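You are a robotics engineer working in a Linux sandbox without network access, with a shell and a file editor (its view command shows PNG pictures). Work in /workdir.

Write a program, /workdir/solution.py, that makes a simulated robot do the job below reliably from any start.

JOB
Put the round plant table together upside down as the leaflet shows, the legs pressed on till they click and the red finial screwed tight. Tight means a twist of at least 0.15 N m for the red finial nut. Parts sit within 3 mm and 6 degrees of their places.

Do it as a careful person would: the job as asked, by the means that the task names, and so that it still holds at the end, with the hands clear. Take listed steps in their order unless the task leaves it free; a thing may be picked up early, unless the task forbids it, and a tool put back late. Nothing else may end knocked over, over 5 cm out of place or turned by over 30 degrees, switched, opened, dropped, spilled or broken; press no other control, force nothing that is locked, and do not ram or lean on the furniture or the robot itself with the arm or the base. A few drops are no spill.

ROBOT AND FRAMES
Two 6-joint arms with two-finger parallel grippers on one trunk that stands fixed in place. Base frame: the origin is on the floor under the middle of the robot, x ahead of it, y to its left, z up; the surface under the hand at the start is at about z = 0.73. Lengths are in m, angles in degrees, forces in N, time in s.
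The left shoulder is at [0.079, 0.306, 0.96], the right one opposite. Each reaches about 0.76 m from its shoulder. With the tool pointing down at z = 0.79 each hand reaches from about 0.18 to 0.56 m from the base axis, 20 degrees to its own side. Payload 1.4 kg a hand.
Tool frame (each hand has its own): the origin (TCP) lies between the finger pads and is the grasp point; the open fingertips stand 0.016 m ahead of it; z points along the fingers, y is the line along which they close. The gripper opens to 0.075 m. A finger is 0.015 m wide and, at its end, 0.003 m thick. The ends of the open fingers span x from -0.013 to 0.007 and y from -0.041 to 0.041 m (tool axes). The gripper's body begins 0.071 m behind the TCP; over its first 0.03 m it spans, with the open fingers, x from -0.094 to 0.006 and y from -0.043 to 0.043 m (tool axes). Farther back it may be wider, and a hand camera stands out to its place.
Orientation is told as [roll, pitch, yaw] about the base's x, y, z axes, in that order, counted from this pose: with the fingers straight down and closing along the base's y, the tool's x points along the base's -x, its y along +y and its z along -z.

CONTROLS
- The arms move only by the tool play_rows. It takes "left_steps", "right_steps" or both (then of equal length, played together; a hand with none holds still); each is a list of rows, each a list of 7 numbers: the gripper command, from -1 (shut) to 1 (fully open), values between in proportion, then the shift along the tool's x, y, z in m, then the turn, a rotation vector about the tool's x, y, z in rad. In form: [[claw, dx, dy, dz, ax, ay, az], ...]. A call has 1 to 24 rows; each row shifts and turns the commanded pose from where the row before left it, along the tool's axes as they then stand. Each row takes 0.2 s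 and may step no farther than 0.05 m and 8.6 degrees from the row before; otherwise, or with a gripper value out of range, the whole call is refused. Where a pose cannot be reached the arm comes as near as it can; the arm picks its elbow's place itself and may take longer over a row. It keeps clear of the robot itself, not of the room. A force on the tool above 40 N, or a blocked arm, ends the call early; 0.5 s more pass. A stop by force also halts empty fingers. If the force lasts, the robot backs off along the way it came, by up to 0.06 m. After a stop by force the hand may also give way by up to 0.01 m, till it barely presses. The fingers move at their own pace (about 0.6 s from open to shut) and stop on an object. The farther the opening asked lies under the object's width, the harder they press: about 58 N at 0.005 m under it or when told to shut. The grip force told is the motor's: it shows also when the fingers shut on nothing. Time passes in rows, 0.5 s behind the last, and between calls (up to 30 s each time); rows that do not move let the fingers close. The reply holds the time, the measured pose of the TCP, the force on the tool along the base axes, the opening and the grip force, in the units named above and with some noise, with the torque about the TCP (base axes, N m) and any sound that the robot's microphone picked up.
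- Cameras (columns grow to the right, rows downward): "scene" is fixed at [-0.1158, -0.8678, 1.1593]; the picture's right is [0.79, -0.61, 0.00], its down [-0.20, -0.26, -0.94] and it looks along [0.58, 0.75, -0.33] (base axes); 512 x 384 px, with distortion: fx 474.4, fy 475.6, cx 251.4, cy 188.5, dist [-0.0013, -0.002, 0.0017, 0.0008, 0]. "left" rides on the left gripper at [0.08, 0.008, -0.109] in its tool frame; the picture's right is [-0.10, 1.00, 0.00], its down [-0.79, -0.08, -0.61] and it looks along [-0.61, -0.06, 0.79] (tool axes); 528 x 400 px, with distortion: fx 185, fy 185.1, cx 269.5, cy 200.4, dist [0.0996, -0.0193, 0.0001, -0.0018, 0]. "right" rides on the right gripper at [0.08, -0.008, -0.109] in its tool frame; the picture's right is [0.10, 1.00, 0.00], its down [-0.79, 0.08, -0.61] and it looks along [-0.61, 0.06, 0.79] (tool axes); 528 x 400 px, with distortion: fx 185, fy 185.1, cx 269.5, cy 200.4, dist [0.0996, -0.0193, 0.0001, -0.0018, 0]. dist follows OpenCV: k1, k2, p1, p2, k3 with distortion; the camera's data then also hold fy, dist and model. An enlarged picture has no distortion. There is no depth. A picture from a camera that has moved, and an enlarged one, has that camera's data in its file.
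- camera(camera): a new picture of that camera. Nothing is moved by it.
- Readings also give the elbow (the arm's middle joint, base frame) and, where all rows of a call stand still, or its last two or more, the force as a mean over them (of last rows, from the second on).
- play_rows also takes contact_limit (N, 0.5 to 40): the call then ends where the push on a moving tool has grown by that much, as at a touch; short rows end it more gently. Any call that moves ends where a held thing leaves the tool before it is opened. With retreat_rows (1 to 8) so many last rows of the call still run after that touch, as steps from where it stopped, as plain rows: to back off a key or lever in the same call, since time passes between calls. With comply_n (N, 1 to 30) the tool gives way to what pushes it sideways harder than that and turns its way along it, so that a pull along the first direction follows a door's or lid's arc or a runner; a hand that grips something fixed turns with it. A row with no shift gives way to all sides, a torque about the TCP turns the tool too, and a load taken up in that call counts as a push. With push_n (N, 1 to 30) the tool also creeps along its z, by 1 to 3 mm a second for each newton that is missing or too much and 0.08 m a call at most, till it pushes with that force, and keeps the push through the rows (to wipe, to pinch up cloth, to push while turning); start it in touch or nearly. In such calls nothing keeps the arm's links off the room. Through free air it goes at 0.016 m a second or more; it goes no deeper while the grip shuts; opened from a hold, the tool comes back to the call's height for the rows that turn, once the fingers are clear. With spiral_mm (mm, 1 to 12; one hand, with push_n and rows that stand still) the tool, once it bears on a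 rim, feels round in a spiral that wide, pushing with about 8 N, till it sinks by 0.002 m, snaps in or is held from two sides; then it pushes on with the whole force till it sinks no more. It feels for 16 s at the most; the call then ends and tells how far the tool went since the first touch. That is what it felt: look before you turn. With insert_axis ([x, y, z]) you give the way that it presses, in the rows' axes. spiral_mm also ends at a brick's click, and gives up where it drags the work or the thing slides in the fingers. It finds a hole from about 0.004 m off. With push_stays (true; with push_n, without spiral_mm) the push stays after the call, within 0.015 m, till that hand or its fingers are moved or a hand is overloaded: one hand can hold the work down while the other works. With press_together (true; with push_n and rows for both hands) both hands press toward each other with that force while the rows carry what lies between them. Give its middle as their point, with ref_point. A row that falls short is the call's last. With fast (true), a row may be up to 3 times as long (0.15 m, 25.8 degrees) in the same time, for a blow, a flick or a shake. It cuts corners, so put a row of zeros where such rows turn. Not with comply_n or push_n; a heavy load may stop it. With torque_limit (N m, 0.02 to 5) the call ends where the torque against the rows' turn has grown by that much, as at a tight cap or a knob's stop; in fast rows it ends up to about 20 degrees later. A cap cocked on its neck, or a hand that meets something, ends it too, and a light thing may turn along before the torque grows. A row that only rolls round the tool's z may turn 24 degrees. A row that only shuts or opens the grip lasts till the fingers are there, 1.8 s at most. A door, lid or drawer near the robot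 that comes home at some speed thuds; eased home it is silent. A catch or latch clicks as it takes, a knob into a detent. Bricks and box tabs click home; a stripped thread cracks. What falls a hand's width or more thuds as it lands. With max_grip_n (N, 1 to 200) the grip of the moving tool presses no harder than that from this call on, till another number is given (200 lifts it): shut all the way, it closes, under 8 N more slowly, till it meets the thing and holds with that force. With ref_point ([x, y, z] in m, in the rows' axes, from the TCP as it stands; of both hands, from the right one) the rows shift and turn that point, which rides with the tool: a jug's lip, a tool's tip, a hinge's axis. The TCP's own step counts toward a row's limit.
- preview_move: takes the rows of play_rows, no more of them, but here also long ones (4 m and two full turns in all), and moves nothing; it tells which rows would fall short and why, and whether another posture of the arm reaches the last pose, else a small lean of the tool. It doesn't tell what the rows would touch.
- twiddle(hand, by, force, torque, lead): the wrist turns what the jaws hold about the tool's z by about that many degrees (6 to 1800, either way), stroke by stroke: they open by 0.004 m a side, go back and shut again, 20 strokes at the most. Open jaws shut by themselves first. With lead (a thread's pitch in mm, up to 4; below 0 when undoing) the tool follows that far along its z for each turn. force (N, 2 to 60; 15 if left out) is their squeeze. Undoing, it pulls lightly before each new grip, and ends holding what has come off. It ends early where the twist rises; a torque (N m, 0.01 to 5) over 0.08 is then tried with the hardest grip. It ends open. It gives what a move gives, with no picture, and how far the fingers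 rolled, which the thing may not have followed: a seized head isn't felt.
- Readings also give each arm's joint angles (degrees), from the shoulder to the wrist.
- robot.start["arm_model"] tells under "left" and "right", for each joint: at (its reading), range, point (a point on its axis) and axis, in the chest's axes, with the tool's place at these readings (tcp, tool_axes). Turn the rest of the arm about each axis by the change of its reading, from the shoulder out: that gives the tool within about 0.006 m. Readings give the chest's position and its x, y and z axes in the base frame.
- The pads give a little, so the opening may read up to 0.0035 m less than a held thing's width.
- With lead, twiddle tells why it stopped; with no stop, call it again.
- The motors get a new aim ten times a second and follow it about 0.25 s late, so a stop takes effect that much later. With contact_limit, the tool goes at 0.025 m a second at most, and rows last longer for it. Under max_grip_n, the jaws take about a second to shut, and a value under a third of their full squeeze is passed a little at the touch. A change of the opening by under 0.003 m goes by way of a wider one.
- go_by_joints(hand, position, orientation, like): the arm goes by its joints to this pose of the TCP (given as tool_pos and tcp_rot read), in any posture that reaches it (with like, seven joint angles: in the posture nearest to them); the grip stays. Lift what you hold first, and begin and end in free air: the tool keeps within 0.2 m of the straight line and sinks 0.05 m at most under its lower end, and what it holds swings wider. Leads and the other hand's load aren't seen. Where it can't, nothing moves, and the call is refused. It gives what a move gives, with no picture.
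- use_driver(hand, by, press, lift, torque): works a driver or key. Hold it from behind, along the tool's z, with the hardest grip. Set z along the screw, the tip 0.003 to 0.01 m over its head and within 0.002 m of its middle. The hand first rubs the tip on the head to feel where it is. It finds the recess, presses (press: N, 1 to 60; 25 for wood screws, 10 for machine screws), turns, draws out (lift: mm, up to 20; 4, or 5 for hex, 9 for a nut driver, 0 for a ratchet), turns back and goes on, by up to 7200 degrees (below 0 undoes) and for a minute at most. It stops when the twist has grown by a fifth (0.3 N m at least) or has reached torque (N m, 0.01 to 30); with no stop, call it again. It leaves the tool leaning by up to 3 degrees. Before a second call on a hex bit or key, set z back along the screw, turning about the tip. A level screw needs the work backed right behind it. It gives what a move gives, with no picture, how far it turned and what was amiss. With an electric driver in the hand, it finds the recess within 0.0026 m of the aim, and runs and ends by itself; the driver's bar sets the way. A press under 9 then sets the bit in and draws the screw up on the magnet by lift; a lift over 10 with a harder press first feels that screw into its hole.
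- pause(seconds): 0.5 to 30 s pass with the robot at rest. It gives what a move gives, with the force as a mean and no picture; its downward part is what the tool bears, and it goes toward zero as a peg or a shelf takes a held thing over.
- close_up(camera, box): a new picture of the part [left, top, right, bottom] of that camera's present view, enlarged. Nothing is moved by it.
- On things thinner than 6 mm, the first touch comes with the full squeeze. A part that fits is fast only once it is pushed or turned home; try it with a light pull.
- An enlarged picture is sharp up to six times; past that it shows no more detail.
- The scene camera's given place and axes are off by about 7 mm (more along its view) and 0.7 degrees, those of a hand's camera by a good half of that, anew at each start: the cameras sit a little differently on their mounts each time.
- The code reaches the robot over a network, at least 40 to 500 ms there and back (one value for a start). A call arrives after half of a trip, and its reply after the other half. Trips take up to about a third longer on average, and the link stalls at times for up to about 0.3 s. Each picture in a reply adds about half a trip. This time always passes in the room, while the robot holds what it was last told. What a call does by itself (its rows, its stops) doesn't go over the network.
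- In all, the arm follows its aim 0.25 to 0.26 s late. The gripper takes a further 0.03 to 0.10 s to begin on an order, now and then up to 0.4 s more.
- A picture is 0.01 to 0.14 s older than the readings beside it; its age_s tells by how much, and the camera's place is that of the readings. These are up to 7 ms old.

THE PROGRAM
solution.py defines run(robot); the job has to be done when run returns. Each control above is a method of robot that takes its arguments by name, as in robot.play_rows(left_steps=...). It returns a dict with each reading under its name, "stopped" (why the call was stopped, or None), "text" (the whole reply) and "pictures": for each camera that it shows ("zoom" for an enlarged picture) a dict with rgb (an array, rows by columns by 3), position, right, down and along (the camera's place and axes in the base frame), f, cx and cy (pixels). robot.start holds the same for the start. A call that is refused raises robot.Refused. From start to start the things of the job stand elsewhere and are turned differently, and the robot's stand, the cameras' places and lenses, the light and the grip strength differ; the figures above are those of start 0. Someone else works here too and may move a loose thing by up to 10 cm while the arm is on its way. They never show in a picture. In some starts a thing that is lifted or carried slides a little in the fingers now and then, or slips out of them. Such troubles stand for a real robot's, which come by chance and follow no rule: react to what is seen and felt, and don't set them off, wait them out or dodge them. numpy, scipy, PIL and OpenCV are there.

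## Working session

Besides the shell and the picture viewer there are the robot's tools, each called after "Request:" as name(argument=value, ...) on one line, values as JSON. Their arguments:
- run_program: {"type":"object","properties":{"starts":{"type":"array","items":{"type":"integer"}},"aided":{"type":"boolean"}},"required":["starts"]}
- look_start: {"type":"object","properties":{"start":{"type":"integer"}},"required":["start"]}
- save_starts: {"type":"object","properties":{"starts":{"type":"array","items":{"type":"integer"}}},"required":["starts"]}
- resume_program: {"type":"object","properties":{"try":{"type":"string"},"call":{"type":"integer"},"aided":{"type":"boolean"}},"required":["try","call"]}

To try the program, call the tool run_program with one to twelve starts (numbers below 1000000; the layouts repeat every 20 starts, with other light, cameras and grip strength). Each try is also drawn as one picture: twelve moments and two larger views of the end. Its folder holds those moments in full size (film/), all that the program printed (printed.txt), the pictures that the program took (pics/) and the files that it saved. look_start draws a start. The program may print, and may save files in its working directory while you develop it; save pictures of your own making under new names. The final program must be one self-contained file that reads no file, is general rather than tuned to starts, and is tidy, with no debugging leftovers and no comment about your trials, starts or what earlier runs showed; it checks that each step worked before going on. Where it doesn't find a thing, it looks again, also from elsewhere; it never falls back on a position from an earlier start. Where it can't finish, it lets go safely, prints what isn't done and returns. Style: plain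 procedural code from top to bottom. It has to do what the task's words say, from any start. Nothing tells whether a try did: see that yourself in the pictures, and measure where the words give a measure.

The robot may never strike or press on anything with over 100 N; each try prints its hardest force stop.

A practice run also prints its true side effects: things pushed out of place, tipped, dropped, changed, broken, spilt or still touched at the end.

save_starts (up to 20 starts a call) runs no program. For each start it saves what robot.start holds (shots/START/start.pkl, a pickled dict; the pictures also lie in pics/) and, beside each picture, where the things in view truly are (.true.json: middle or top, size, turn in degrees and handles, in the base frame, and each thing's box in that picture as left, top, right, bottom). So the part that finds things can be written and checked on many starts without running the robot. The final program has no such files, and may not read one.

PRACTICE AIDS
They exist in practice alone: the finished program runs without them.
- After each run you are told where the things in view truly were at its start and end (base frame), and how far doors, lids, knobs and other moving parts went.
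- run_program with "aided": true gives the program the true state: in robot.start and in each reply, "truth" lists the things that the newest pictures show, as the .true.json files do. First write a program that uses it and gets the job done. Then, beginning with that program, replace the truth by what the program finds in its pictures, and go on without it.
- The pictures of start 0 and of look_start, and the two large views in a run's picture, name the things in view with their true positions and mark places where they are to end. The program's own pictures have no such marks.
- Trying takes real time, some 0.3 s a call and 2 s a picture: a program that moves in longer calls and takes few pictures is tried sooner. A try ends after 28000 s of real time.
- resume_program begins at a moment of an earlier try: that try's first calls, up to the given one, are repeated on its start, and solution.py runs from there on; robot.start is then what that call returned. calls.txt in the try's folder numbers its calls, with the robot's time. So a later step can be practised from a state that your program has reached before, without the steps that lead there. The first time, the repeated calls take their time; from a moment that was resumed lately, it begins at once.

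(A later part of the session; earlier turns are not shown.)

```bash
cd /workdir && ls && wc -l src/*.py && cat src/a_geom.py src/b_shapes.py
```

```text
build.py
dev.py
e1.py
e2.py
grid.py
kin.py
m1.py
m2.py
m3.py
m4.py
m5.py
m6.py
m7.py
m8.py
mont.py
pics
runs
shots
solution.py
src
start0
t1.py
t2.py
tab.py
v
x13.pkl
  207 src/a_geom.py
   86 src/b_shapes.py
  141 src/c_vision.py
  321 src/d_arm.py
  121 src/e_look.py
   46 src/y_dev.py
  922 total
"""Puts the round plant table together upside down, in the order of its leaflet.

Every part, the parts board and the hands have a solid model. Poses are found by fitting the edges of these models
to the pictures. The parts board is the reference: each picture of a hand camera tells where that hand truly is, and
this feeds a running calibration of the arm.
"""
import itertools

import cv2
import numpy as np
from scipy.sparse.csgraph import dijkstra
from scipy.spatial import ConvexHull

MM = 0.001
DEG = np.pi / 180
X, Y, Z = np.eye(3)
HANDS = ('left', 'right')


class Setback(Exception):
    """A step did not work out; the job goes on from what is seen then."""


# ---------------------------------------------------------------------------------------------------------- poses

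def turn(vector):
    """The rotation matrix of a rotation vector."""
    return cv2.Rodrigues(np.array(vector, float))[0]


def turn_vector(rotation):
    return cv2.Rodrigues(np.ascontiguousarray(rotation))[0].ravel()


def pose(position=(0, 0, 0), rotation=np.eye(3)):
    T = np.eye(4)
    T[:3, :3], T[:3, 3] = rotation, position
    return T


def inverse(T):
    return np.linalg.inv(T)


def apply(T, points):
    return np.asarray(points) @ T[:3, :3].T + T[:3, 3]


def shifted(T, by):
    return pose(T[:3, 3] + by, T[:3, :3])


def nudged(T, twist):
    """T shifted by twist[:3] and turned about its own origin by twist[3:], both in the outer axes."""
    R = turn(twist[3:]) @ T[:3, :3]
    return pose(T[:3, 3] + twist[:3], 1.5 * R - 0.5 * R @ R.T @ R)


def twist_between(A, B):
    """The twist that nudges A to B."""
    return np.concatenate([B[:3, 3] - A[:3, 3], turn_vector(B[:3, :3] @ A[:3, :3].T)])


def length(vectors):
    return np.sqrt(np.sum(np.square(vectors), axis=-1))


def unit(vectors):
    return vectors / np.maximum(length(vectors), 1e-12)[..., None]


def angle_between(a, b):
    return np.arccos(np.clip(unit(a) @ unit(b), -1, 1))


def swing(a, b):
    """The least rotation that takes direction a to direction b."""
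    axis = np.cross(a, b)
    if length(axis) < 1e-9:
        axis = np.cross(a, [0.3, 0.5, 0.8])
    return turn(unit(axis) * angle_between(a, b))


# --------------------------------------------------------------------------------------------------------- solids

COLOURS = dict(bench=(205, 175, 130), felt=(125, 138, 135), beech=(200, 155, 112), pine=(205, 165, 100),
               dowel=(190, 160, 115), walnut=(72, 48, 38), cherry=(180, 105, 60), red=(145, 52, 36),
               brass=(170, 135, 60), hole=(50, 28, 16), hand=(46, 44, 42), paper=(215, 208, 200))
PAINT = {name: index for index, name in enumerate(COLOURS)}
PALETTE = np.array(list(COLOURS.values()), float)


def hull(paint, corners_mm):
    """A convex solid round the given corners."""
    corners = np.array(corners_mm, float) * MM
    planes = ConvexHull(corners).equations
    planes = planes[np.unique(planes.round(6) + 0.0, axis=0, return_index=True)[1]]
    on = np.abs(corners @ planes[:, :3].T + planes[:, 3]) < 1e-7
    edges = [corners[[i, j]] for i, j in itertools.combinations(range(len(corners)), 2) if np.sum(on[i] & on[j]) > 1]
    middle = (corners.min(0) + corners.max(0)) / 2
    return dict(paint=PAINT[paint], planes=planes, corners=corners, edges=np.array(edges), middle=middle,
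                reach=length(corners - middle).max())


def box(paint, xs, ys, zs, yaw=0.0):
    return hull(paint, np.array(list(itertools.product(xs, ys, zs))) @ turn(yaw * Z).T)


def lathe(paint, profile_mm, at_mm=(0, 0)):
    """A solid turned about an upright axis; the profile lists (radius, height) from below."""
    profile = np.array([(0, profile_mm[0][1]), *profile_mm, (0, profile_mm[-1][1])], float) * MM
    radii, heights = profile[:, 0], profile[:, 1] + 2e-6 * np.arange(len(profile))
    foot = np.array([*at_mm, 0]) * MM
    return dict(paint=PAINT[paint], radii=radii, heights=heights, slopes=np.diff(radii) / np.diff(heights), foot=foot,
                middle=foot + Z * (heights[0] + heights[-1]) / 2, reach=np.hypot(radii.max(), np.ptp(heights) / 2))


def hole(radius_mm, at_mm, height_mm):
    """The mouth of a hole, as a dark disc in a level face."""
    return lathe('hole', [(radius_mm, height_mm - 0.03), (radius_mm, height_mm + 0.03)], at_mm)


def ray_hits(solid, eye, rays):
    """Distance to a solid along each ray (inf for a miss), and the normal there."""
    each = np.arange(len(rays))
    if 'planes' in solid:
        normals, offsets = solid['planes'][:, :3], solid['planes'][:, 3]
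        rate = rays @ normals.T + 1e-13
        t = -(normals @ eye + offsets) / rate
        entry = np.where(rate < 0, t, -np.inf)
        face = entry.argmax(1)
        depth = entry[each, face]
        return np.where((depth > 0) & (depth < np.where(rate > 0, t, np.inf).min(1)), depth, np.inf), normals[face]
    lead = rays @ (solid['middle'] - eye)
    start = eye - solid['foot'] + lead[:, None] * rays
    low, high, slopes = solid['heights'][:-1], solid['heights'][1:], solid['slopes']
    radius = solid['radii'][:-1] + slopes * (start[:, 2:] - low)
    growth = slopes * rays[:, 2:]
    a = np.sum(rays[:, :2] ** 2, 1, keepdims=True) - growth ** 2 + 1e-13
    b = np.sum(start[:, :2] * rays[:, :2], 1, keepdims=True) - radius * growth
    c = np.sum(start[:, :2] ** 2, 1, keepdims=True) - radius ** 2
    square = b * b - a * c
    t = (-b - np.sqrt(np.abs(square))) / a
    z = start[:, 2:] + t * rays[:, 2:]
    t = np.where((square >= 0) & (z >= low) & (z <= high) & (t + lead[:, None] > 0), t, np.inf)
    band = t.argmin(1)
    t = t[each, band]
    outward = unit((start + np.where(np.isfinite(t), t, 0)[:, None] * rays)[:, :2])
    return t + lead, unit(np.column_stack([outward, -slopes[band]]))


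def cast(bodies, eye, rays):
    """What each ray meets first: distance, normal, paint and the body's index (-1: the bench)."""
    depth, normal = np.full(len(rays), 9.0), np.tile(Z, (len(rays), 1))
    paint, owner = np.full(len(rays), PAINT['bench']), np.full(len(rays), -1)
    for index, body in enumerate(bodies):
        R = body['T'][:3, :3]
        local_eye, local_rays = (eye - body['T'][:3, 3]) @ R, rays @ R
        for solid in body['solids']:
            to = solid['middle'] - local_eye
            tangent = to @ to - solid['reach'] ** 2
            near = np.flatnonzero(local_rays @ to > (np.sqrt(tangent) if tangent > 0 else -9))
            if len(near):
                t, n = ray_hits(solid, local_eye, local_rays[near])
                first = t < depth[near]
                near = near[first]
                depth[near], normal[near], paint[near], owner[near] = t[first], n[first] @ R.T, solid['paint'], index
    return depth, normal, paint, owner


def solid_distance(solid, points):
    """About how far points lie outside a solid; below zero inside."""
    if 'planes' in solid:
        return (points @ solid['planes'][:, :3].T + solid['planes'][:, 3]).max(-1)
    heights, z = solid['heights'], points[..., 2]
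    side = length((points - solid['foot'])[..., :2]) - np.interp(z, heights[1:-1], solid['radii'][1:-1])
    ends = np.maximum(heights[0] - z, z - heights[-1])
    return np.where((side > 0) & (ends > 0), np.hypot(side, ends), np.maximum(side, ends))


def along_lines(lines, spacing):
    """Evenly spaced points on line segments, with their directions."""
    spans = lines[:, 1] - lines[:, 0]
    counts = np.round(length(spans) / spacing + 0.2).astype(int)
    which = np.repeat(np.arange(len(lines)), counts)
    share = (np.arange(len(which)) - np.repeat(np.cumsum(counts) - counts, counts) + 0.5) / counts[which]
    return lines[which, 0] + share[:, None] * spans[which], unit(spans)[which]


def ring(radius, height, angles):
    return np.stack(np.broadcast_arrays(radius * np.cos(angles), radius * np.sin(angles), height), -1)


def solid_edges(solid, eye, spacing):
    """Points and directions on all creases of a solid and on its outline as seen from eye."""
    if 'planes' in solid:
        return along_lines(solid['edges'], spacing)
    radii, heights, eye = solid['radii'], solid['heights'], eye - solid['foot']
    cosine = (radii[:-1] + solid['slopes'] * (eye[2] - heights[:-1])) / (length(eye[:2]) + 1e-9)
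    bands = np.tile(np.flatnonzero(np.abs(cosine) < 1), 2)
    angles = np.arctan2(eye[1], eye[0]) + np.arccos(cosine[bands]) * np.repeat([1, -1], len(bands) // 2)
    found = [along_lines(np.stack([ring(radii[bands + k], heights[bands + k], angles) for k in (0, 1)], 1), spacing)]
    bends = np.abs(np.diff(np.arctan2(np.diff(heights), np.diff(radii))))
    for k in np.flatnonzero(bends > 15 * DEG) + 1:
        angles = np.linspace(0, 2 * np.pi, max(8, int(2 * np.pi * radii[k] / spacing)), endpoint=False)
        found.append((ring(radii[k], heights[k], angles), ring(1.0, 0.0, angles + np.pi / 2)))
    return np.vstack([points for points, _ in found]) + solid['foot'], np.vstack([ways for _, ways in found])


# ------------------------------------------------------------------------------------------ the kit and the hands

BENCH_Z = 0.73
BOARD_HEIGHT = 9 * MM
CORNERS = [(60, 60), (-60, 60), (-60, -60), (60, -60)]
RAIL_DOWELS = [at for a in (-28, 28) for b in (-60, 60) for at in ((a, b), (b, a))]
TENON_SPAN = 60 * np.sqrt(2)
STRETCHER_ARMS = [box('cherry', (side * 12.5, side * 99), (-12, 12), (0, 12)) for side in (-1, 1)] + [
    hole(5.2, (side * TENON_SPAN, 0), z) for side in (-1, 1) for z in (0, 12)]

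SOLIDS = dict(
    board=[box('pine', (-149.8, 149.8), (-400, 400), (0, 8)), box('felt', (-149.8, 149.8), (-400, 400), (8, 9))]
    + [box('pine', (121, 130.6), (-15.7, 15.7), (9, 17), yaw * DEG) for yaw in (45, 135, 225, 315)]
    + [box('pine', (x - 3.9, x + 3.9), (y - 19.9, y + 19.9), (9, 14))
       for x in (34.2, 56.4, 94.2, 116.4) for y in (-204.4, -325.8)]
    + [box('pine', (x - 11.8, x + 11.8), (y - 4.8, y + 4.8), (9, 16.8)) for x in (-100, -35) for y in (-210, -320)],
    top=[lathe('beech', [(113, 0), (120, 3), (120, 10), (113, 16)])]
    + [lathe('dowel', [(4.9, 16), (4.9, 30.3), (3.6, 32)], at) for at in CORNERS]
    + [lathe('dowel', [(2.9, 16), (2.9, 24.6), (1.9, 26)], at) for at in RAIL_DOWELS],
    rail=[box('walnut', (-45.5, 45.5), (-6.5, 6.5), (0, 30)), hole(3.5, (-28, 0), 0), hole(3.5, (28, 0), 0)],
    leg=[lathe('beech', [(13.4, 0), (13.5, 34), (10, 37), (10, 40), (13.4, 44), (13.5, 47), (10.5, 51), (13, 64),
                         (12.5, 80), (9, 121), (12, 126), (12, 135)]),
         lathe('beech', [(4.5, 135), (4.5, 154.2), (2.7, 156)]), hole(5.3, (0, 0), 0)],
    lower=STRETCHER_ARMS + [box('cherry', (-12.5, 12.5), (-12, 12), (0, 6)),
                            lathe('brass', [(2.9, 6), (2.9, 18), (2.1, 19)])],
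    upper=STRETCHER_ARMS + [box('cherry', (-12.5, 12.5), (-12, 12), (6, 12)), hole(3.7, (0, 0), 6),
                            hole(3.7, (0, 0), 12)],
    nut=[lathe('red', [(10.5, 0), (12.5, 2), (12.5, 12), (9, 16), (4, 18)]), hole(3.6, (0, 0), 0)],
    foot=[lathe('walnut', [(10, 0), (14, 4.4), (14, 14.4), (11, 19.6)]), hole(4.9, (0, 0), 0)])


LEAFLET = [box('paper', (0, 3), (-214, 214), (0, 304))]
LEAFLET_LEAN = 30 * DEG
STAND = [box('hand', (-100, 162), (-430, 430), (782, 850))]


def finger(side):
    """One finger, with its pad in the plane y = 0 of the tool: slices of (z, back x, front x, thickness)."""
    slices = [(16, -3, 7, 3), (-30, -34, 7, 16), (-52, -68, 7, 25), (-66, -90, 7, 27)]
    return [hull('hand', [(x, side * y, z) for z, *xs, thick in pair for x in xs for y in (0, thick)])
            for pair in zip(slices, slices[1:])]


def surface_points(solids, spacing):
    """Points all over the surface of these solids, corners and edges first."""
    points = []
    for solid in solids:
        if 'planes' in solid:
            points += [solid['corners'], along_lines(solid['edges'], spacing / 2)[0]]
            steps = np.linspace(0, 1, 2 + int(4 * solid['reach'] / spacing))
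            shares = np.array([(a, b, 1 - a - b) for a in steps for b in steps if a + b <= 1])
            points += list(shares @ solid['corners'][ConvexHull(solid['corners']).simplices])
        else:
            profile = np.column_stack([solid['radii'], solid['heights']])
            for radius, height in [*profile, *along_lines(np.stack([profile[:-1], profile[1:]], 1), spacing)[0]]:
                angles = np.linspace(0, 2 * np.pi, 4 + int(10 * radius / spacing), endpoint=False)
                points.append(solid['foot'] + ring(radius, height, angles))
    points, kept = np.vstack(points), []
    while len(points):
        kept.append(points[0])
        points = points[length(points - points[0]) > 0.75 * spacing]
    return np.array(kept)


FINGERS = {side: finger(side) for side in (-1, 1)}
PALM = [box('hand', (-90, 6), (-43, 43), (-90, -64)), box('hand', (-94, -70), (-15, 15), (-115, -90)),
        lathe('hand', [(30, -200), (30, -90)], (-44, 0))]
CAMERA_BOOM = [lathe('hand', [(8, -131), (18, -121), (18, -108), (8, -98)], (84, 0)),
               hull('hand', [(x, y, z + rise) for x, rise in ((-15, -10), (70, 0)) for y in (-6, 6) for z in (-121, -109)])]
FINGER_POINTS = {side: np.vstack([solids[0]['corners'], surface_points(solids[:1], 6 * MM),
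                                  surface_points(solids[1:], 13 * MM)]) for side, solids in FINGERS.items()}
PALM_POINTS = surface_points(PALM, 20 * MM)
BOOM_POINTS = surface_points(CAMERA_BOOM, 13 * MM)
POINTS = {kind: surface_points([s for s in solids if s['paint'] != PAINT['hole']], 8 * MM)
          for kind, solids in SOLIDS.items() if kind not in ('board', 'top')}


def make_body(kind, T, **more):
    return dict(kind=kind, solids=SOLIDS[kind], T=T, **more)


def hand_bodies(T, opening):
    fingers = [dict(solids=FINGERS[side], T=T @ pose(side * opening / 2 * Y)) for side in (-1, 1)]
    return fingers + [dict(solids=PALM, T=T)]
```

```bash
cd /workdir && cat src/c_vision.py src/e_look.py src/y_dev.py dev.py
```

```text
# ------------------------------------------------------------------------------------------------------- pictures

def make_view(picture):
    """A picture with its lens and the pose T of its camera (x right, y down, z along)."""
    axes = np.column_stack([picture['right'], picture['down'], picture['along']])
    return dict(T=pose(picture['position'], turn(turn_vector(axes))), rgb=np.asarray(picture['rgb'], np.float32),
                f=np.array([picture['f'], picture.get('fy', picture['f'])]), dist=picture.get('dist', np.zeros(5)),
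                centre=np.array([picture['cx'], picture['cy']]), size=np.array(picture['rgb'].shape[1::-1]))


def distort(view, ideal):
    k1, k2, p1, p2, k3 = view['dist']
    a, b = ideal[..., 0], ideal[..., 1]
    r2 = np.minimum(a * a + b * b, 4.0)
    scale = 1 + r2 * (k1 + r2 * (k2 + r2 * k3))
    return np.stack([a * scale + 2 * p1 * a * b + p2 * (r2 + 2 * a * a),
                     b * scale + 2 * p2 * a * b + p1 * (r2 + 2 * b * b)], -1)


def project(view, points):
    local = (points - view['T'][:3, 3]) @ view['T'][:3, :3]
    ideal = np.clip(local[..., :2] / np.maximum(local[..., 2:], 1e-6), -9, 9)
    return view['centre'] + view['f'] * distort(view, ideal)


def pixel_rays(view, pixels):
    seen = ideal = (pixels - view['centre']) / view['f']
    for _ in range(8):
        ideal = ideal + 0.85 * (seen - distort(view, ideal))
    return unit(np.concatenate([ideal, np.ones_like(ideal[..., :1])], -1)) @ view['T'][:3, :3].T


def in_frame(view, pixels, margin=0):
    return np.all((pixels >= margin) & (pixels <= view['size'] - 1 - margin), -1)


def sample(view, pixels):
    """The colours at a two-dimensional array of pixels."""
    return cv2.remap(view['rgb'], pixels.astype(np.float32), None, cv2.INTER_CUBIC, borderMode=cv2.BORDER_REPLICATE)


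CONTRAST = np.array([[1 / 3, 1 / 3, 1 / 3], [2, 0, -2], [1.5, -1.5, 0]])


def visible_edges(view, bodies, others, spacing):
    """The edges that the bodies should show: points, pixels, normals in the picture, paint on either side."""
    eye, points, ways = view['T'][:3, 3], [], []
    for body in bodies:
        local_eye = apply(inverse(body['T']), eye)
        for solid in body['solids']:
            at, way = solid_edges(solid, local_eye, spacing * length(solid['middle'] - local_eye) / view['f'][0])
            points.append(apply(body['T'], at))
            ways.append(way @ body['T'][:3, :3].T)
    points, ways = np.vstack(points), np.vstack(ways)
    across = np.cross(ways, unit(points - eye))
    keep = in_frame(view, project(view, points), 4) & (length(across) > 0.3)
    points, ways, across = points[keep], ways[keep], unit(across[keep])
    rays = unit(np.vstack([points - 0.04 * MM * across, points + 0.04 * MM * across]) - eye)
    depth, normal, paint, _ = (a.reshape(2, len(points), *a.shape[1:]) for a in cast(bodies + others, eye, rays))
    outline = (paint[0] != paint[1]) | (np.abs(depth[0] - depth[1]) > 3 * MM)
    keep = (depth.min(0) > length(points - eye) - 1.5 * MM) & (outline | (np.sum(normal[0] * normal[1], 1) < 0.8))
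    keep &= depth.min(0) < length(points - eye) + 1.5 * MM
    points, ways, across = points[keep], ways[keep], across[keep]
    pixels = project(view, points)
    slopes = np.stack([project(view, points + 1e-5 * axis) - pixels for axis in (X, Y, Z)], -1) / 1e-5
    normals = unit(np.einsum('nij,nj->ni', slopes, ways)) @ [[0, 1], [-1, 0]]
    normals *= np.sign(np.einsum('ni,nij,nj->n', normals, slopes, across))[:, None]
    return dict(points=points, pixels=pixels, normals=normals, slopes=np.einsum('ni,nij->nj', normals, slopes),
                paint=paint.T[keep], outline=outline[keep])


def edge_candidates(view, edges, reach):
    """For each expected edge, the offsets (px) and strengths of the likeliest real edges within reach of it."""
    step = max(0.5, reach / 24)
    offsets = np.arange(-np.ceil(reach / step) - 3, np.ceil(reach / step) + 4) * step
    line = edges['pixels'][:, None] + offsets[:, None] * edges['normals'][:, None]
    beside = (edges['normals'] @ [[0, 1], [-1, 0]])[:, None]
    colours = sum(sample(view, line + k * beside) for k in (-1.5, -0.5, 0.5, 1.5)) / 4
    change = (colours[:, 4:] + 2 * colours[:, 3:-1] - 2 * colours[:, 1:-3] - colours[:, :-4]) @ CONTRAST.T / 4
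    expected = (PALETTE[edges['paint'][:, 1]] - PALETTE[edges['paint'][:, 0]]) @ CONTRAST.T
    score = np.where(length(expected)[:, None] > 65, np.einsum('nsc,nc->ns', change, unit(expected)),
                     np.abs(change[..., 0]))
    score = score / (colours.mean((1, 2))[:, None] + 30)
    before, here, after = score[:, :-2], score[:, 1:-1], score[:, 2:]
    peaks = np.where((here > before) & (here >= after) & in_frame(view, line[:, 3:-3], 1), here, 0)
    exact = offsets[3:-3] + step * (before - after) / np.minimum(2 * (before - 2 * here + after), -1e-9)
    best = np.argsort(-peaks, 1)[:, :4]
    peaks = np.take_along_axis(peaks, best, 1)
    strength = np.clip((peaks - 0.015) / 0.05, 0, 1) * peaks / np.maximum(peaks[:, :1], 1e-9)
    return np.where(strength > 0, np.take_along_axis(exact, best, 1), 0), strength


def match_edges(rates, offsets, strength, weight, reach, information, pull):
    """The change of the unknowns that lays the expected edges on real ones, by soft matches that grow ever sharper.

    rates tells how each edge moves (px) with each unknown; information and pull are the prior. Also returned are the
    information won and how well each edge was met (0 to 1).
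    """
    change = np.zeros(rates.shape[1])
    for share in np.linspace(0, 1.25, 11):
        width = (reach / 2) ** max(1 - share, 0) * np.maximum(0.8, reach / 12) ** min(share, 1)
        misses = offsets - (rates @ change)[:, None]
        likely = strength * np.exp(-0.5 * (misses / width[:, None]) ** 2)
        likely /= likely.sum(1, keepdims=True) + 0.08
        met = likely.sum(1)
        sure = weight / (0.6 * width) ** 2
        won = rates.T @ (rates * (sure * met)[:, None])
        change = np.linalg.solve(information + won, information @ pull + rates.T @ (sure * (likely * offsets).sum(1)))
    return change, won, met


def spread(shift, tilt):
    """The information matrix of a pose that is known to these standard deviations."""
    return np.diag(1 / np.concatenate([np.broadcast_to(shift, 3), np.broadcast_to(tilt, 3)]) ** 2)


def fit_pose(views, bodies, others, T, information, reaches, prior=None):
    """Moves the bodies, which ride on the frame T, till their edges lie on those in the views.

    Returns the new T, the information won, and the share and number of outline points that met a real edge.
    """
    prior, local = T if prior is None else prior, inverse(T)
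    for reach in reaches:
        moved = [dict(body, T=T @ local @ body['T']) for body in bodies]
        parts = []
        for view in views:
            edges = visible_edges(view, moved, others + view.get('hands', []), 4 + reach / 4)
            if len(edges['points']):
                rates = np.hstack([edges['slopes'], np.cross(edges['points'] - T[:3, 3], edges['slopes'])])
                weight = np.where(edges['outline'], 1.0, 0.5) * min(0.5, 40 / len(rates))
                parts.append((rates, *edge_candidates(view, edges, reach), weight, np.full(len(rates), float(reach)),
                              edges['outline']))
        if not parts:
            return dict(T=T, won=np.zeros((6, 6)), share=0.0, count=0)
        *data, outline = (np.concatenate(column) for column in zip(*parts))
        change, won, met = match_edges(*data, information, twist_between(T, prior))
        T = nudged(T, change)
    count = met[outline].sum()
    return dict(T=T, won=won, share=count / max(outline.sum(), 1), count=count)


# -------------------------------------------------------------------------------------- finding the board and hands

def place_view(world, view):
    """Sets a view's camera where it truly is, and notes the hands that may hide things in it."""
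    arm = world['arms'].get(view['camera'])
    if arm:
        T = hand_pose(arm)
        own = hand_bodies(T, arm['opening']) + ([dict(arm['held'], T=T @ arm['grip'])] if arm['held'] else [])
        view.update(T=T @ arm['mount'], hands=own + arm_bodies(other_arm(world, arm)))
    else:
        view.update(T=world['scene'], hands=[body for arm in world['arms'].values() for body in arm_bodies(arm)])
    return view


def look(world, camera, points=None):
    """A new picture; with points, enlarged to just show them."""
    whole = place_view(world, dict(world['lenses'][camera]))
    if points is None:
        picture = world['robot'].camera(camera=camera)['pictures'][camera]
    else:
        pixels = project(whole, points).clip(0, whole['size'])
        half = whole['size'] * np.clip((np.ptp(pixels, axis=0) + 16) / whole['size'], 1 / 6, 1).max() / 2
        middle = np.clip((pixels.min(0) + pixels.max(0)) / 2, half, whole['size'] - half)
        frame = [int(round(edge)) for edge in (*(middle - half), *(middle + half))]
        picture = world['robot'].close_up(camera=camera, box=frame)['pictures']['zoom']
    return place_view(world, dict(make_view(picture), camera=camera))


def search_steps(reach):
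    """Ever shorter reaches (px) for a fit whose first guess may be off by this much."""
    reaches = [float(np.clip(reach, 4, 70))]
    while reaches[-1] > 3:
        reaches.append(max(3.0, reaches[-1] / 2.3))
    return reaches


def landmarks(world):
    return [world['board'], world['top']] + [part for part in resting_parts(world) if part.get('place')]


def fit_camera(world, views, T, information, reach):
    """Where the frame T, on which the views' camera rides, truly is, judged by the board and what is built on it."""
    known = landmarks(world)
    fit = fit_pose(views, known, without(scenery(world), *known), T, information, search_steps(reach))
    return dict(fit, T=nudged(T @ inverse(fit['T']) @ T, np.zeros(6)))


def locate_hand(world, arm, views):
    """Corrects the arm's calibration by pictures of its camera, and the pictures' poses with it."""
    rates = error_rates(arm)
    doubt = rates @ arm['doubt'] @ rates.T
    sway = np.sqrt(np.diag(doubt)[3:].max() + np.diag(doubt)[:3].max() / 0.2 ** 2)
    for widening in (1, 3):
        reach = 3 * widening * sway * max(view['f'][0] for view in views)
        fit = fit_camera(world, views, hand_pose(arm), np.linalg.inv(doubt) / widening ** 2, reach)
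        note('locate', arm['name'], twist_between(hand_pose(arm), fit['T']), fit['share'], fit['count'])  # DEV
        if fit['share'] > 0.55 and fit['count'] > 40:
            arm['doubt'][30:, 30:] += (widening ** 2 - 1) * np.diag(ERROR_SPREAD[5] ** 2)
            learn_errors(arm, rates, fit['T'], fit['won'])
            for view in views:
                place_view(world, view)
            return True
    return False


def find_board(world, view):
    """Finds the felt board with the round top on it in a view, and returns the camera's pose in the board's frame."""
    cell = 0.01
    xs, ys = np.meshgrid(np.arange(-0.3, 1.2, cell), np.arange(-1.2, 1.2, cell), indexing='ij')
    pixels = project(view, np.stack([xs, ys, np.full_like(xs, BENCH_Z + BOARD_HEIGHT)], -1))
    colours = sample(view, pixels)
    coolness = ((colours @ [-1, 0.5, 0.5] / (colours.sum(-1) + 30)).clip(-0.08, 0.01) + 0.035) * in_frame(view, pixels)
    offsets = np.stack(np.meshgrid(*[np.arange(-48, 49) * cell] * 2, [0], indexing='ij'), -1)[:, :, 0]
    guesses = []
    for yaw in np.arange(-90, 90, 3) * DEG:
        beyond = (np.abs(offsets @ turn(yaw * Z))[..., :2] - [0.15, 0.4]).max(-1)
        felt = (beyond < 0) & (length(offsets) > 0.12)
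        wood = ~felt & (beyond < 0.05)
        match = cv2.filter2D(coolness, -1, felt / felt.sum() - wood / wood.sum(), borderType=cv2.BORDER_CONSTANT)
        guesses.append((match.max(), xs.flat[match.argmax()], ys.flat[match.argmax()], yaw))
    fits = []
    for (_, x, y, yaw), flip in itertools.product(sorted(guesses)[-3:], (0, np.pi)):
        set_board(world, pose((x, y, BENCH_Z), turn((yaw + flip) * Z)))
        fit = fit_camera(world, [view], view['T'], spread(0.03, 2 * DEG), 0.03 * view['f'][0])
        fits.append(dict(fit, T=inverse(world['board']['T']) @ fit['T']))
    best = max(fits, key=lambda fit: fit['share'])
    return best['T'] if best['share'] > 0.55 and best['count'] > 60 else None


def set_board(world, T):
    world['board'], world['top'] = make_body('board', T), make_body('top', shifted(T, BOARD_HEIGHT * Z))


def level_pose(T, height):
    return pose((*T[:2, 3], height), turn(np.arctan2(T[1, 0], T[0, 0]) * Z))


def make_world(robot):
    start = robot.start
    lenses = {name: dict(make_view(picture), camera=name) for name, picture in start['pictures'].items()}
    return dict(robot=robot, arms={name: make_arm(start, name) for name in HANDS}, lenses=lenses, parts=[], heard='',
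                scene=lenses['scene']['T'], fixtures=[dict(solids=STAND, T=np.eye(4), berth=8 * MM)])


def get_bearings(world):
    """Finds the board and the true poses of the three cameras."""
    camera = find_board(world, place_view(world, dict(world['lenses']['scene'])))
    board = level_pose(world['scene'] @ inverse(camera), BENCH_Z)
    set_board(world, board)
    offsets = []
    for arm in world['arms'].values():
        kept = dict(errors=arm['errors'].copy(), doubt=arm['doubt'].copy())
        if locate_hand(world, arm, [place_view(world, dict(world['lenses'][arm['name']]))]):
            offsets.append(twist_between(hand_pose(arm), arm['read'])[:3] * [1, 1, 0])
        arm.update(kept)
    set_board(world, shifted(board, np.mean(offsets or [0], 0)))
    world['scene'] = world['board']['T'] @ camera
    for arm in world['arms'].values():
        locate_hand(world, arm, [place_view(world, dict(world['lenses'][arm['name']]))])


# DEVBLOCK
import pickle, time, traceback
NOTES = []
CLOCK = [0.0, 0]
ECHO = [False]
def fmt(a):
    if isinstance(a, np.ndarray):
        if a.shape == (6,): return '[%.1f %.1f %.1f|%.2f %.2f %.2f]' % (*(a[:3] / MM), *(a[3:] / DEG))
        if a.shape == (3,): return '(%.1f %.1f %.1f)' % tuple(a / MM)
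        if a.shape == (4, 4): return '<%.1f %.1f %.1f yaw %.1f tilt %.1f>' % (*(a[:3, 3] / MM), np.arctan2(a[1, 0], a[0, 0]) / DEG, np.arccos(np.clip(a[2, 2], -1, 1)) / DEG)
        return np.array2string(a, precision=3, suppress_small=True)
    if isinstance(a, (float, np.floating)): return '%.3g' % a
    if isinstance(a, (list, tuple)): return '[' + ' '.join(fmt(b) for b in a) + ']'
    return str(a)
def note(*a):
    line = '%d %.0fs ' % (CLOCK[1], CLOCK[0]) + ' '.join(fmt(b) for b in a)
    NOTES.append(line)
    if ECHO[0]: print(line)
class Recorder:
    def __init__(self, robot):
        self.robot, self.start, self.Refused, self.log = robot, robot.start, robot.Refused, []
    def __getattr__(self, name):
        def call(**k):
            t = time.time()
            try:
                r = getattr(self.robot, name)(**k)
            except self.Refused as e:
                self.log.append((name, k, str(e), 0)); note('REFUSED', name, e); raise
            self.log.append((name, k, r, time.time() - t))
            CLOCK[0] = r.get('clock', CLOCK[0]); CLOCK[1] = len(self.log)
            extra = [l for l in r['text'].split('\n') if not l.startswith(('clock', 'left_', 'right_', 'chest', 'taken', 'left joints', 'right joints')) and 'times; it has' not in l]
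            if extra or r['stopped']: note('TEXT', name, r['stopped'], extra)
            return r
        return call
def dev_run(job, robot):
    rec = Recorder(robot); t = time.time(); c = time.process_time()
    try:
        job(rec)
    except Exception:
        print(traceback.format_exc()[-900:])
    print('calls', len(rec.log), 'pics', sum(n in ('camera', 'close_up') for n, *_ in rec.log), 'real %.0f cpu %.0f' % (time.time() - t, time.process_time() - c))
    open('notes.txt', 'w').write('\n'.join(NOTES) + '\n')
    slim = lambda r: r if isinstance(r, str) else dict(r, pictures={c: {k: v for k, v in p.items() if k != 'rgb'} for c, p in r['pictures'].items()})
    pickle.dump((rec.start, [(n, k, slim(r), t) for n, k, r, t in rec.log]), open('log.pkl', 'wb'))
import glob,pickle,time,sys,json
import os
if os.path.exists("/workdir/v/m.png"): os.remove("/workdir/v/m.png")
exec(compile(''.join(open(f).read() for f in sorted(glob.glob('/workdir/src/[a-y]_*.py'))),'/workdir/build.py','exec'))
open('/workdir/build.py','w').write(''.join(open(f).read() for f in sorted(glob.glob('/workdir/src/[a-y]_*.py'))))
np.set_printoptions(precision=2,suppress=True,linewidth=200)
KIND={'walnut apron rail':'rail','walnut bun foot':'foot','stretcher with the stud':'lower','stretcher with the middle hole':'upper','turned table leg':'leg','red finial nut':'nut','round plant table top':'top'}
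def things(r):
    t=r['truth']; return t['things'] if isinstance(t,dict) else t
def true_board(tr):
    t=([t for t in tr if t['name'].endswith('table top')]+[dict(centre=[.405,-.09],yaw=-90)])[0]
    return pose([*t['centre'][:2],0.73],turn(Z*(t['yaw']+90)*DEG))
def tw(t): return np.r_[t[:3]/MM,t[3:]/DEG]
def overlay(view,bodies,others=[],sc=2,sp=3,gain=1):
    im=cv2.resize(np.clip(view['rgb'][:,:,::-1]*gain,0,255).astype(np.uint8),None,fx=sc,fy=sc,interpolation=cv2.INTER_CUBIC)
    e=visible_edges(view,bodies,others,sp)
    for p,o in zip(e['pixels'],e['outline']):
        p=np.round((p+0.5)*sc-0.5).astype(int); im[p[1],p[0]]=(0,255,0) if o else (255,0,255)
    return im
def save(ims,n=3,name='v/m.png'):
    H=max(i.shape[0] for i in ims); W=max(i.shape[1] for i in ims)
    o=[cv2.copyMakeBorder(i,0,H-i.shape[0],0,W-i.shape[1],0) for i in ims]
    while len(o)%n: o.append(o[0]*0)
    cv2.imwrite('/workdir/'+name,np.vstack([np.hstack(o[i:i+n]) for i in range(0,len(o),n)]))
def tool(r,h):
    a=np.array(r[h+'_tcp_rot'])*DEG
    return pose(r[h+'_tool_pos'],turn(a[2]*Z)@turn(a[1]*Y)@turn(a[0]*X)@np.diag([-1.,1,-1]))
```

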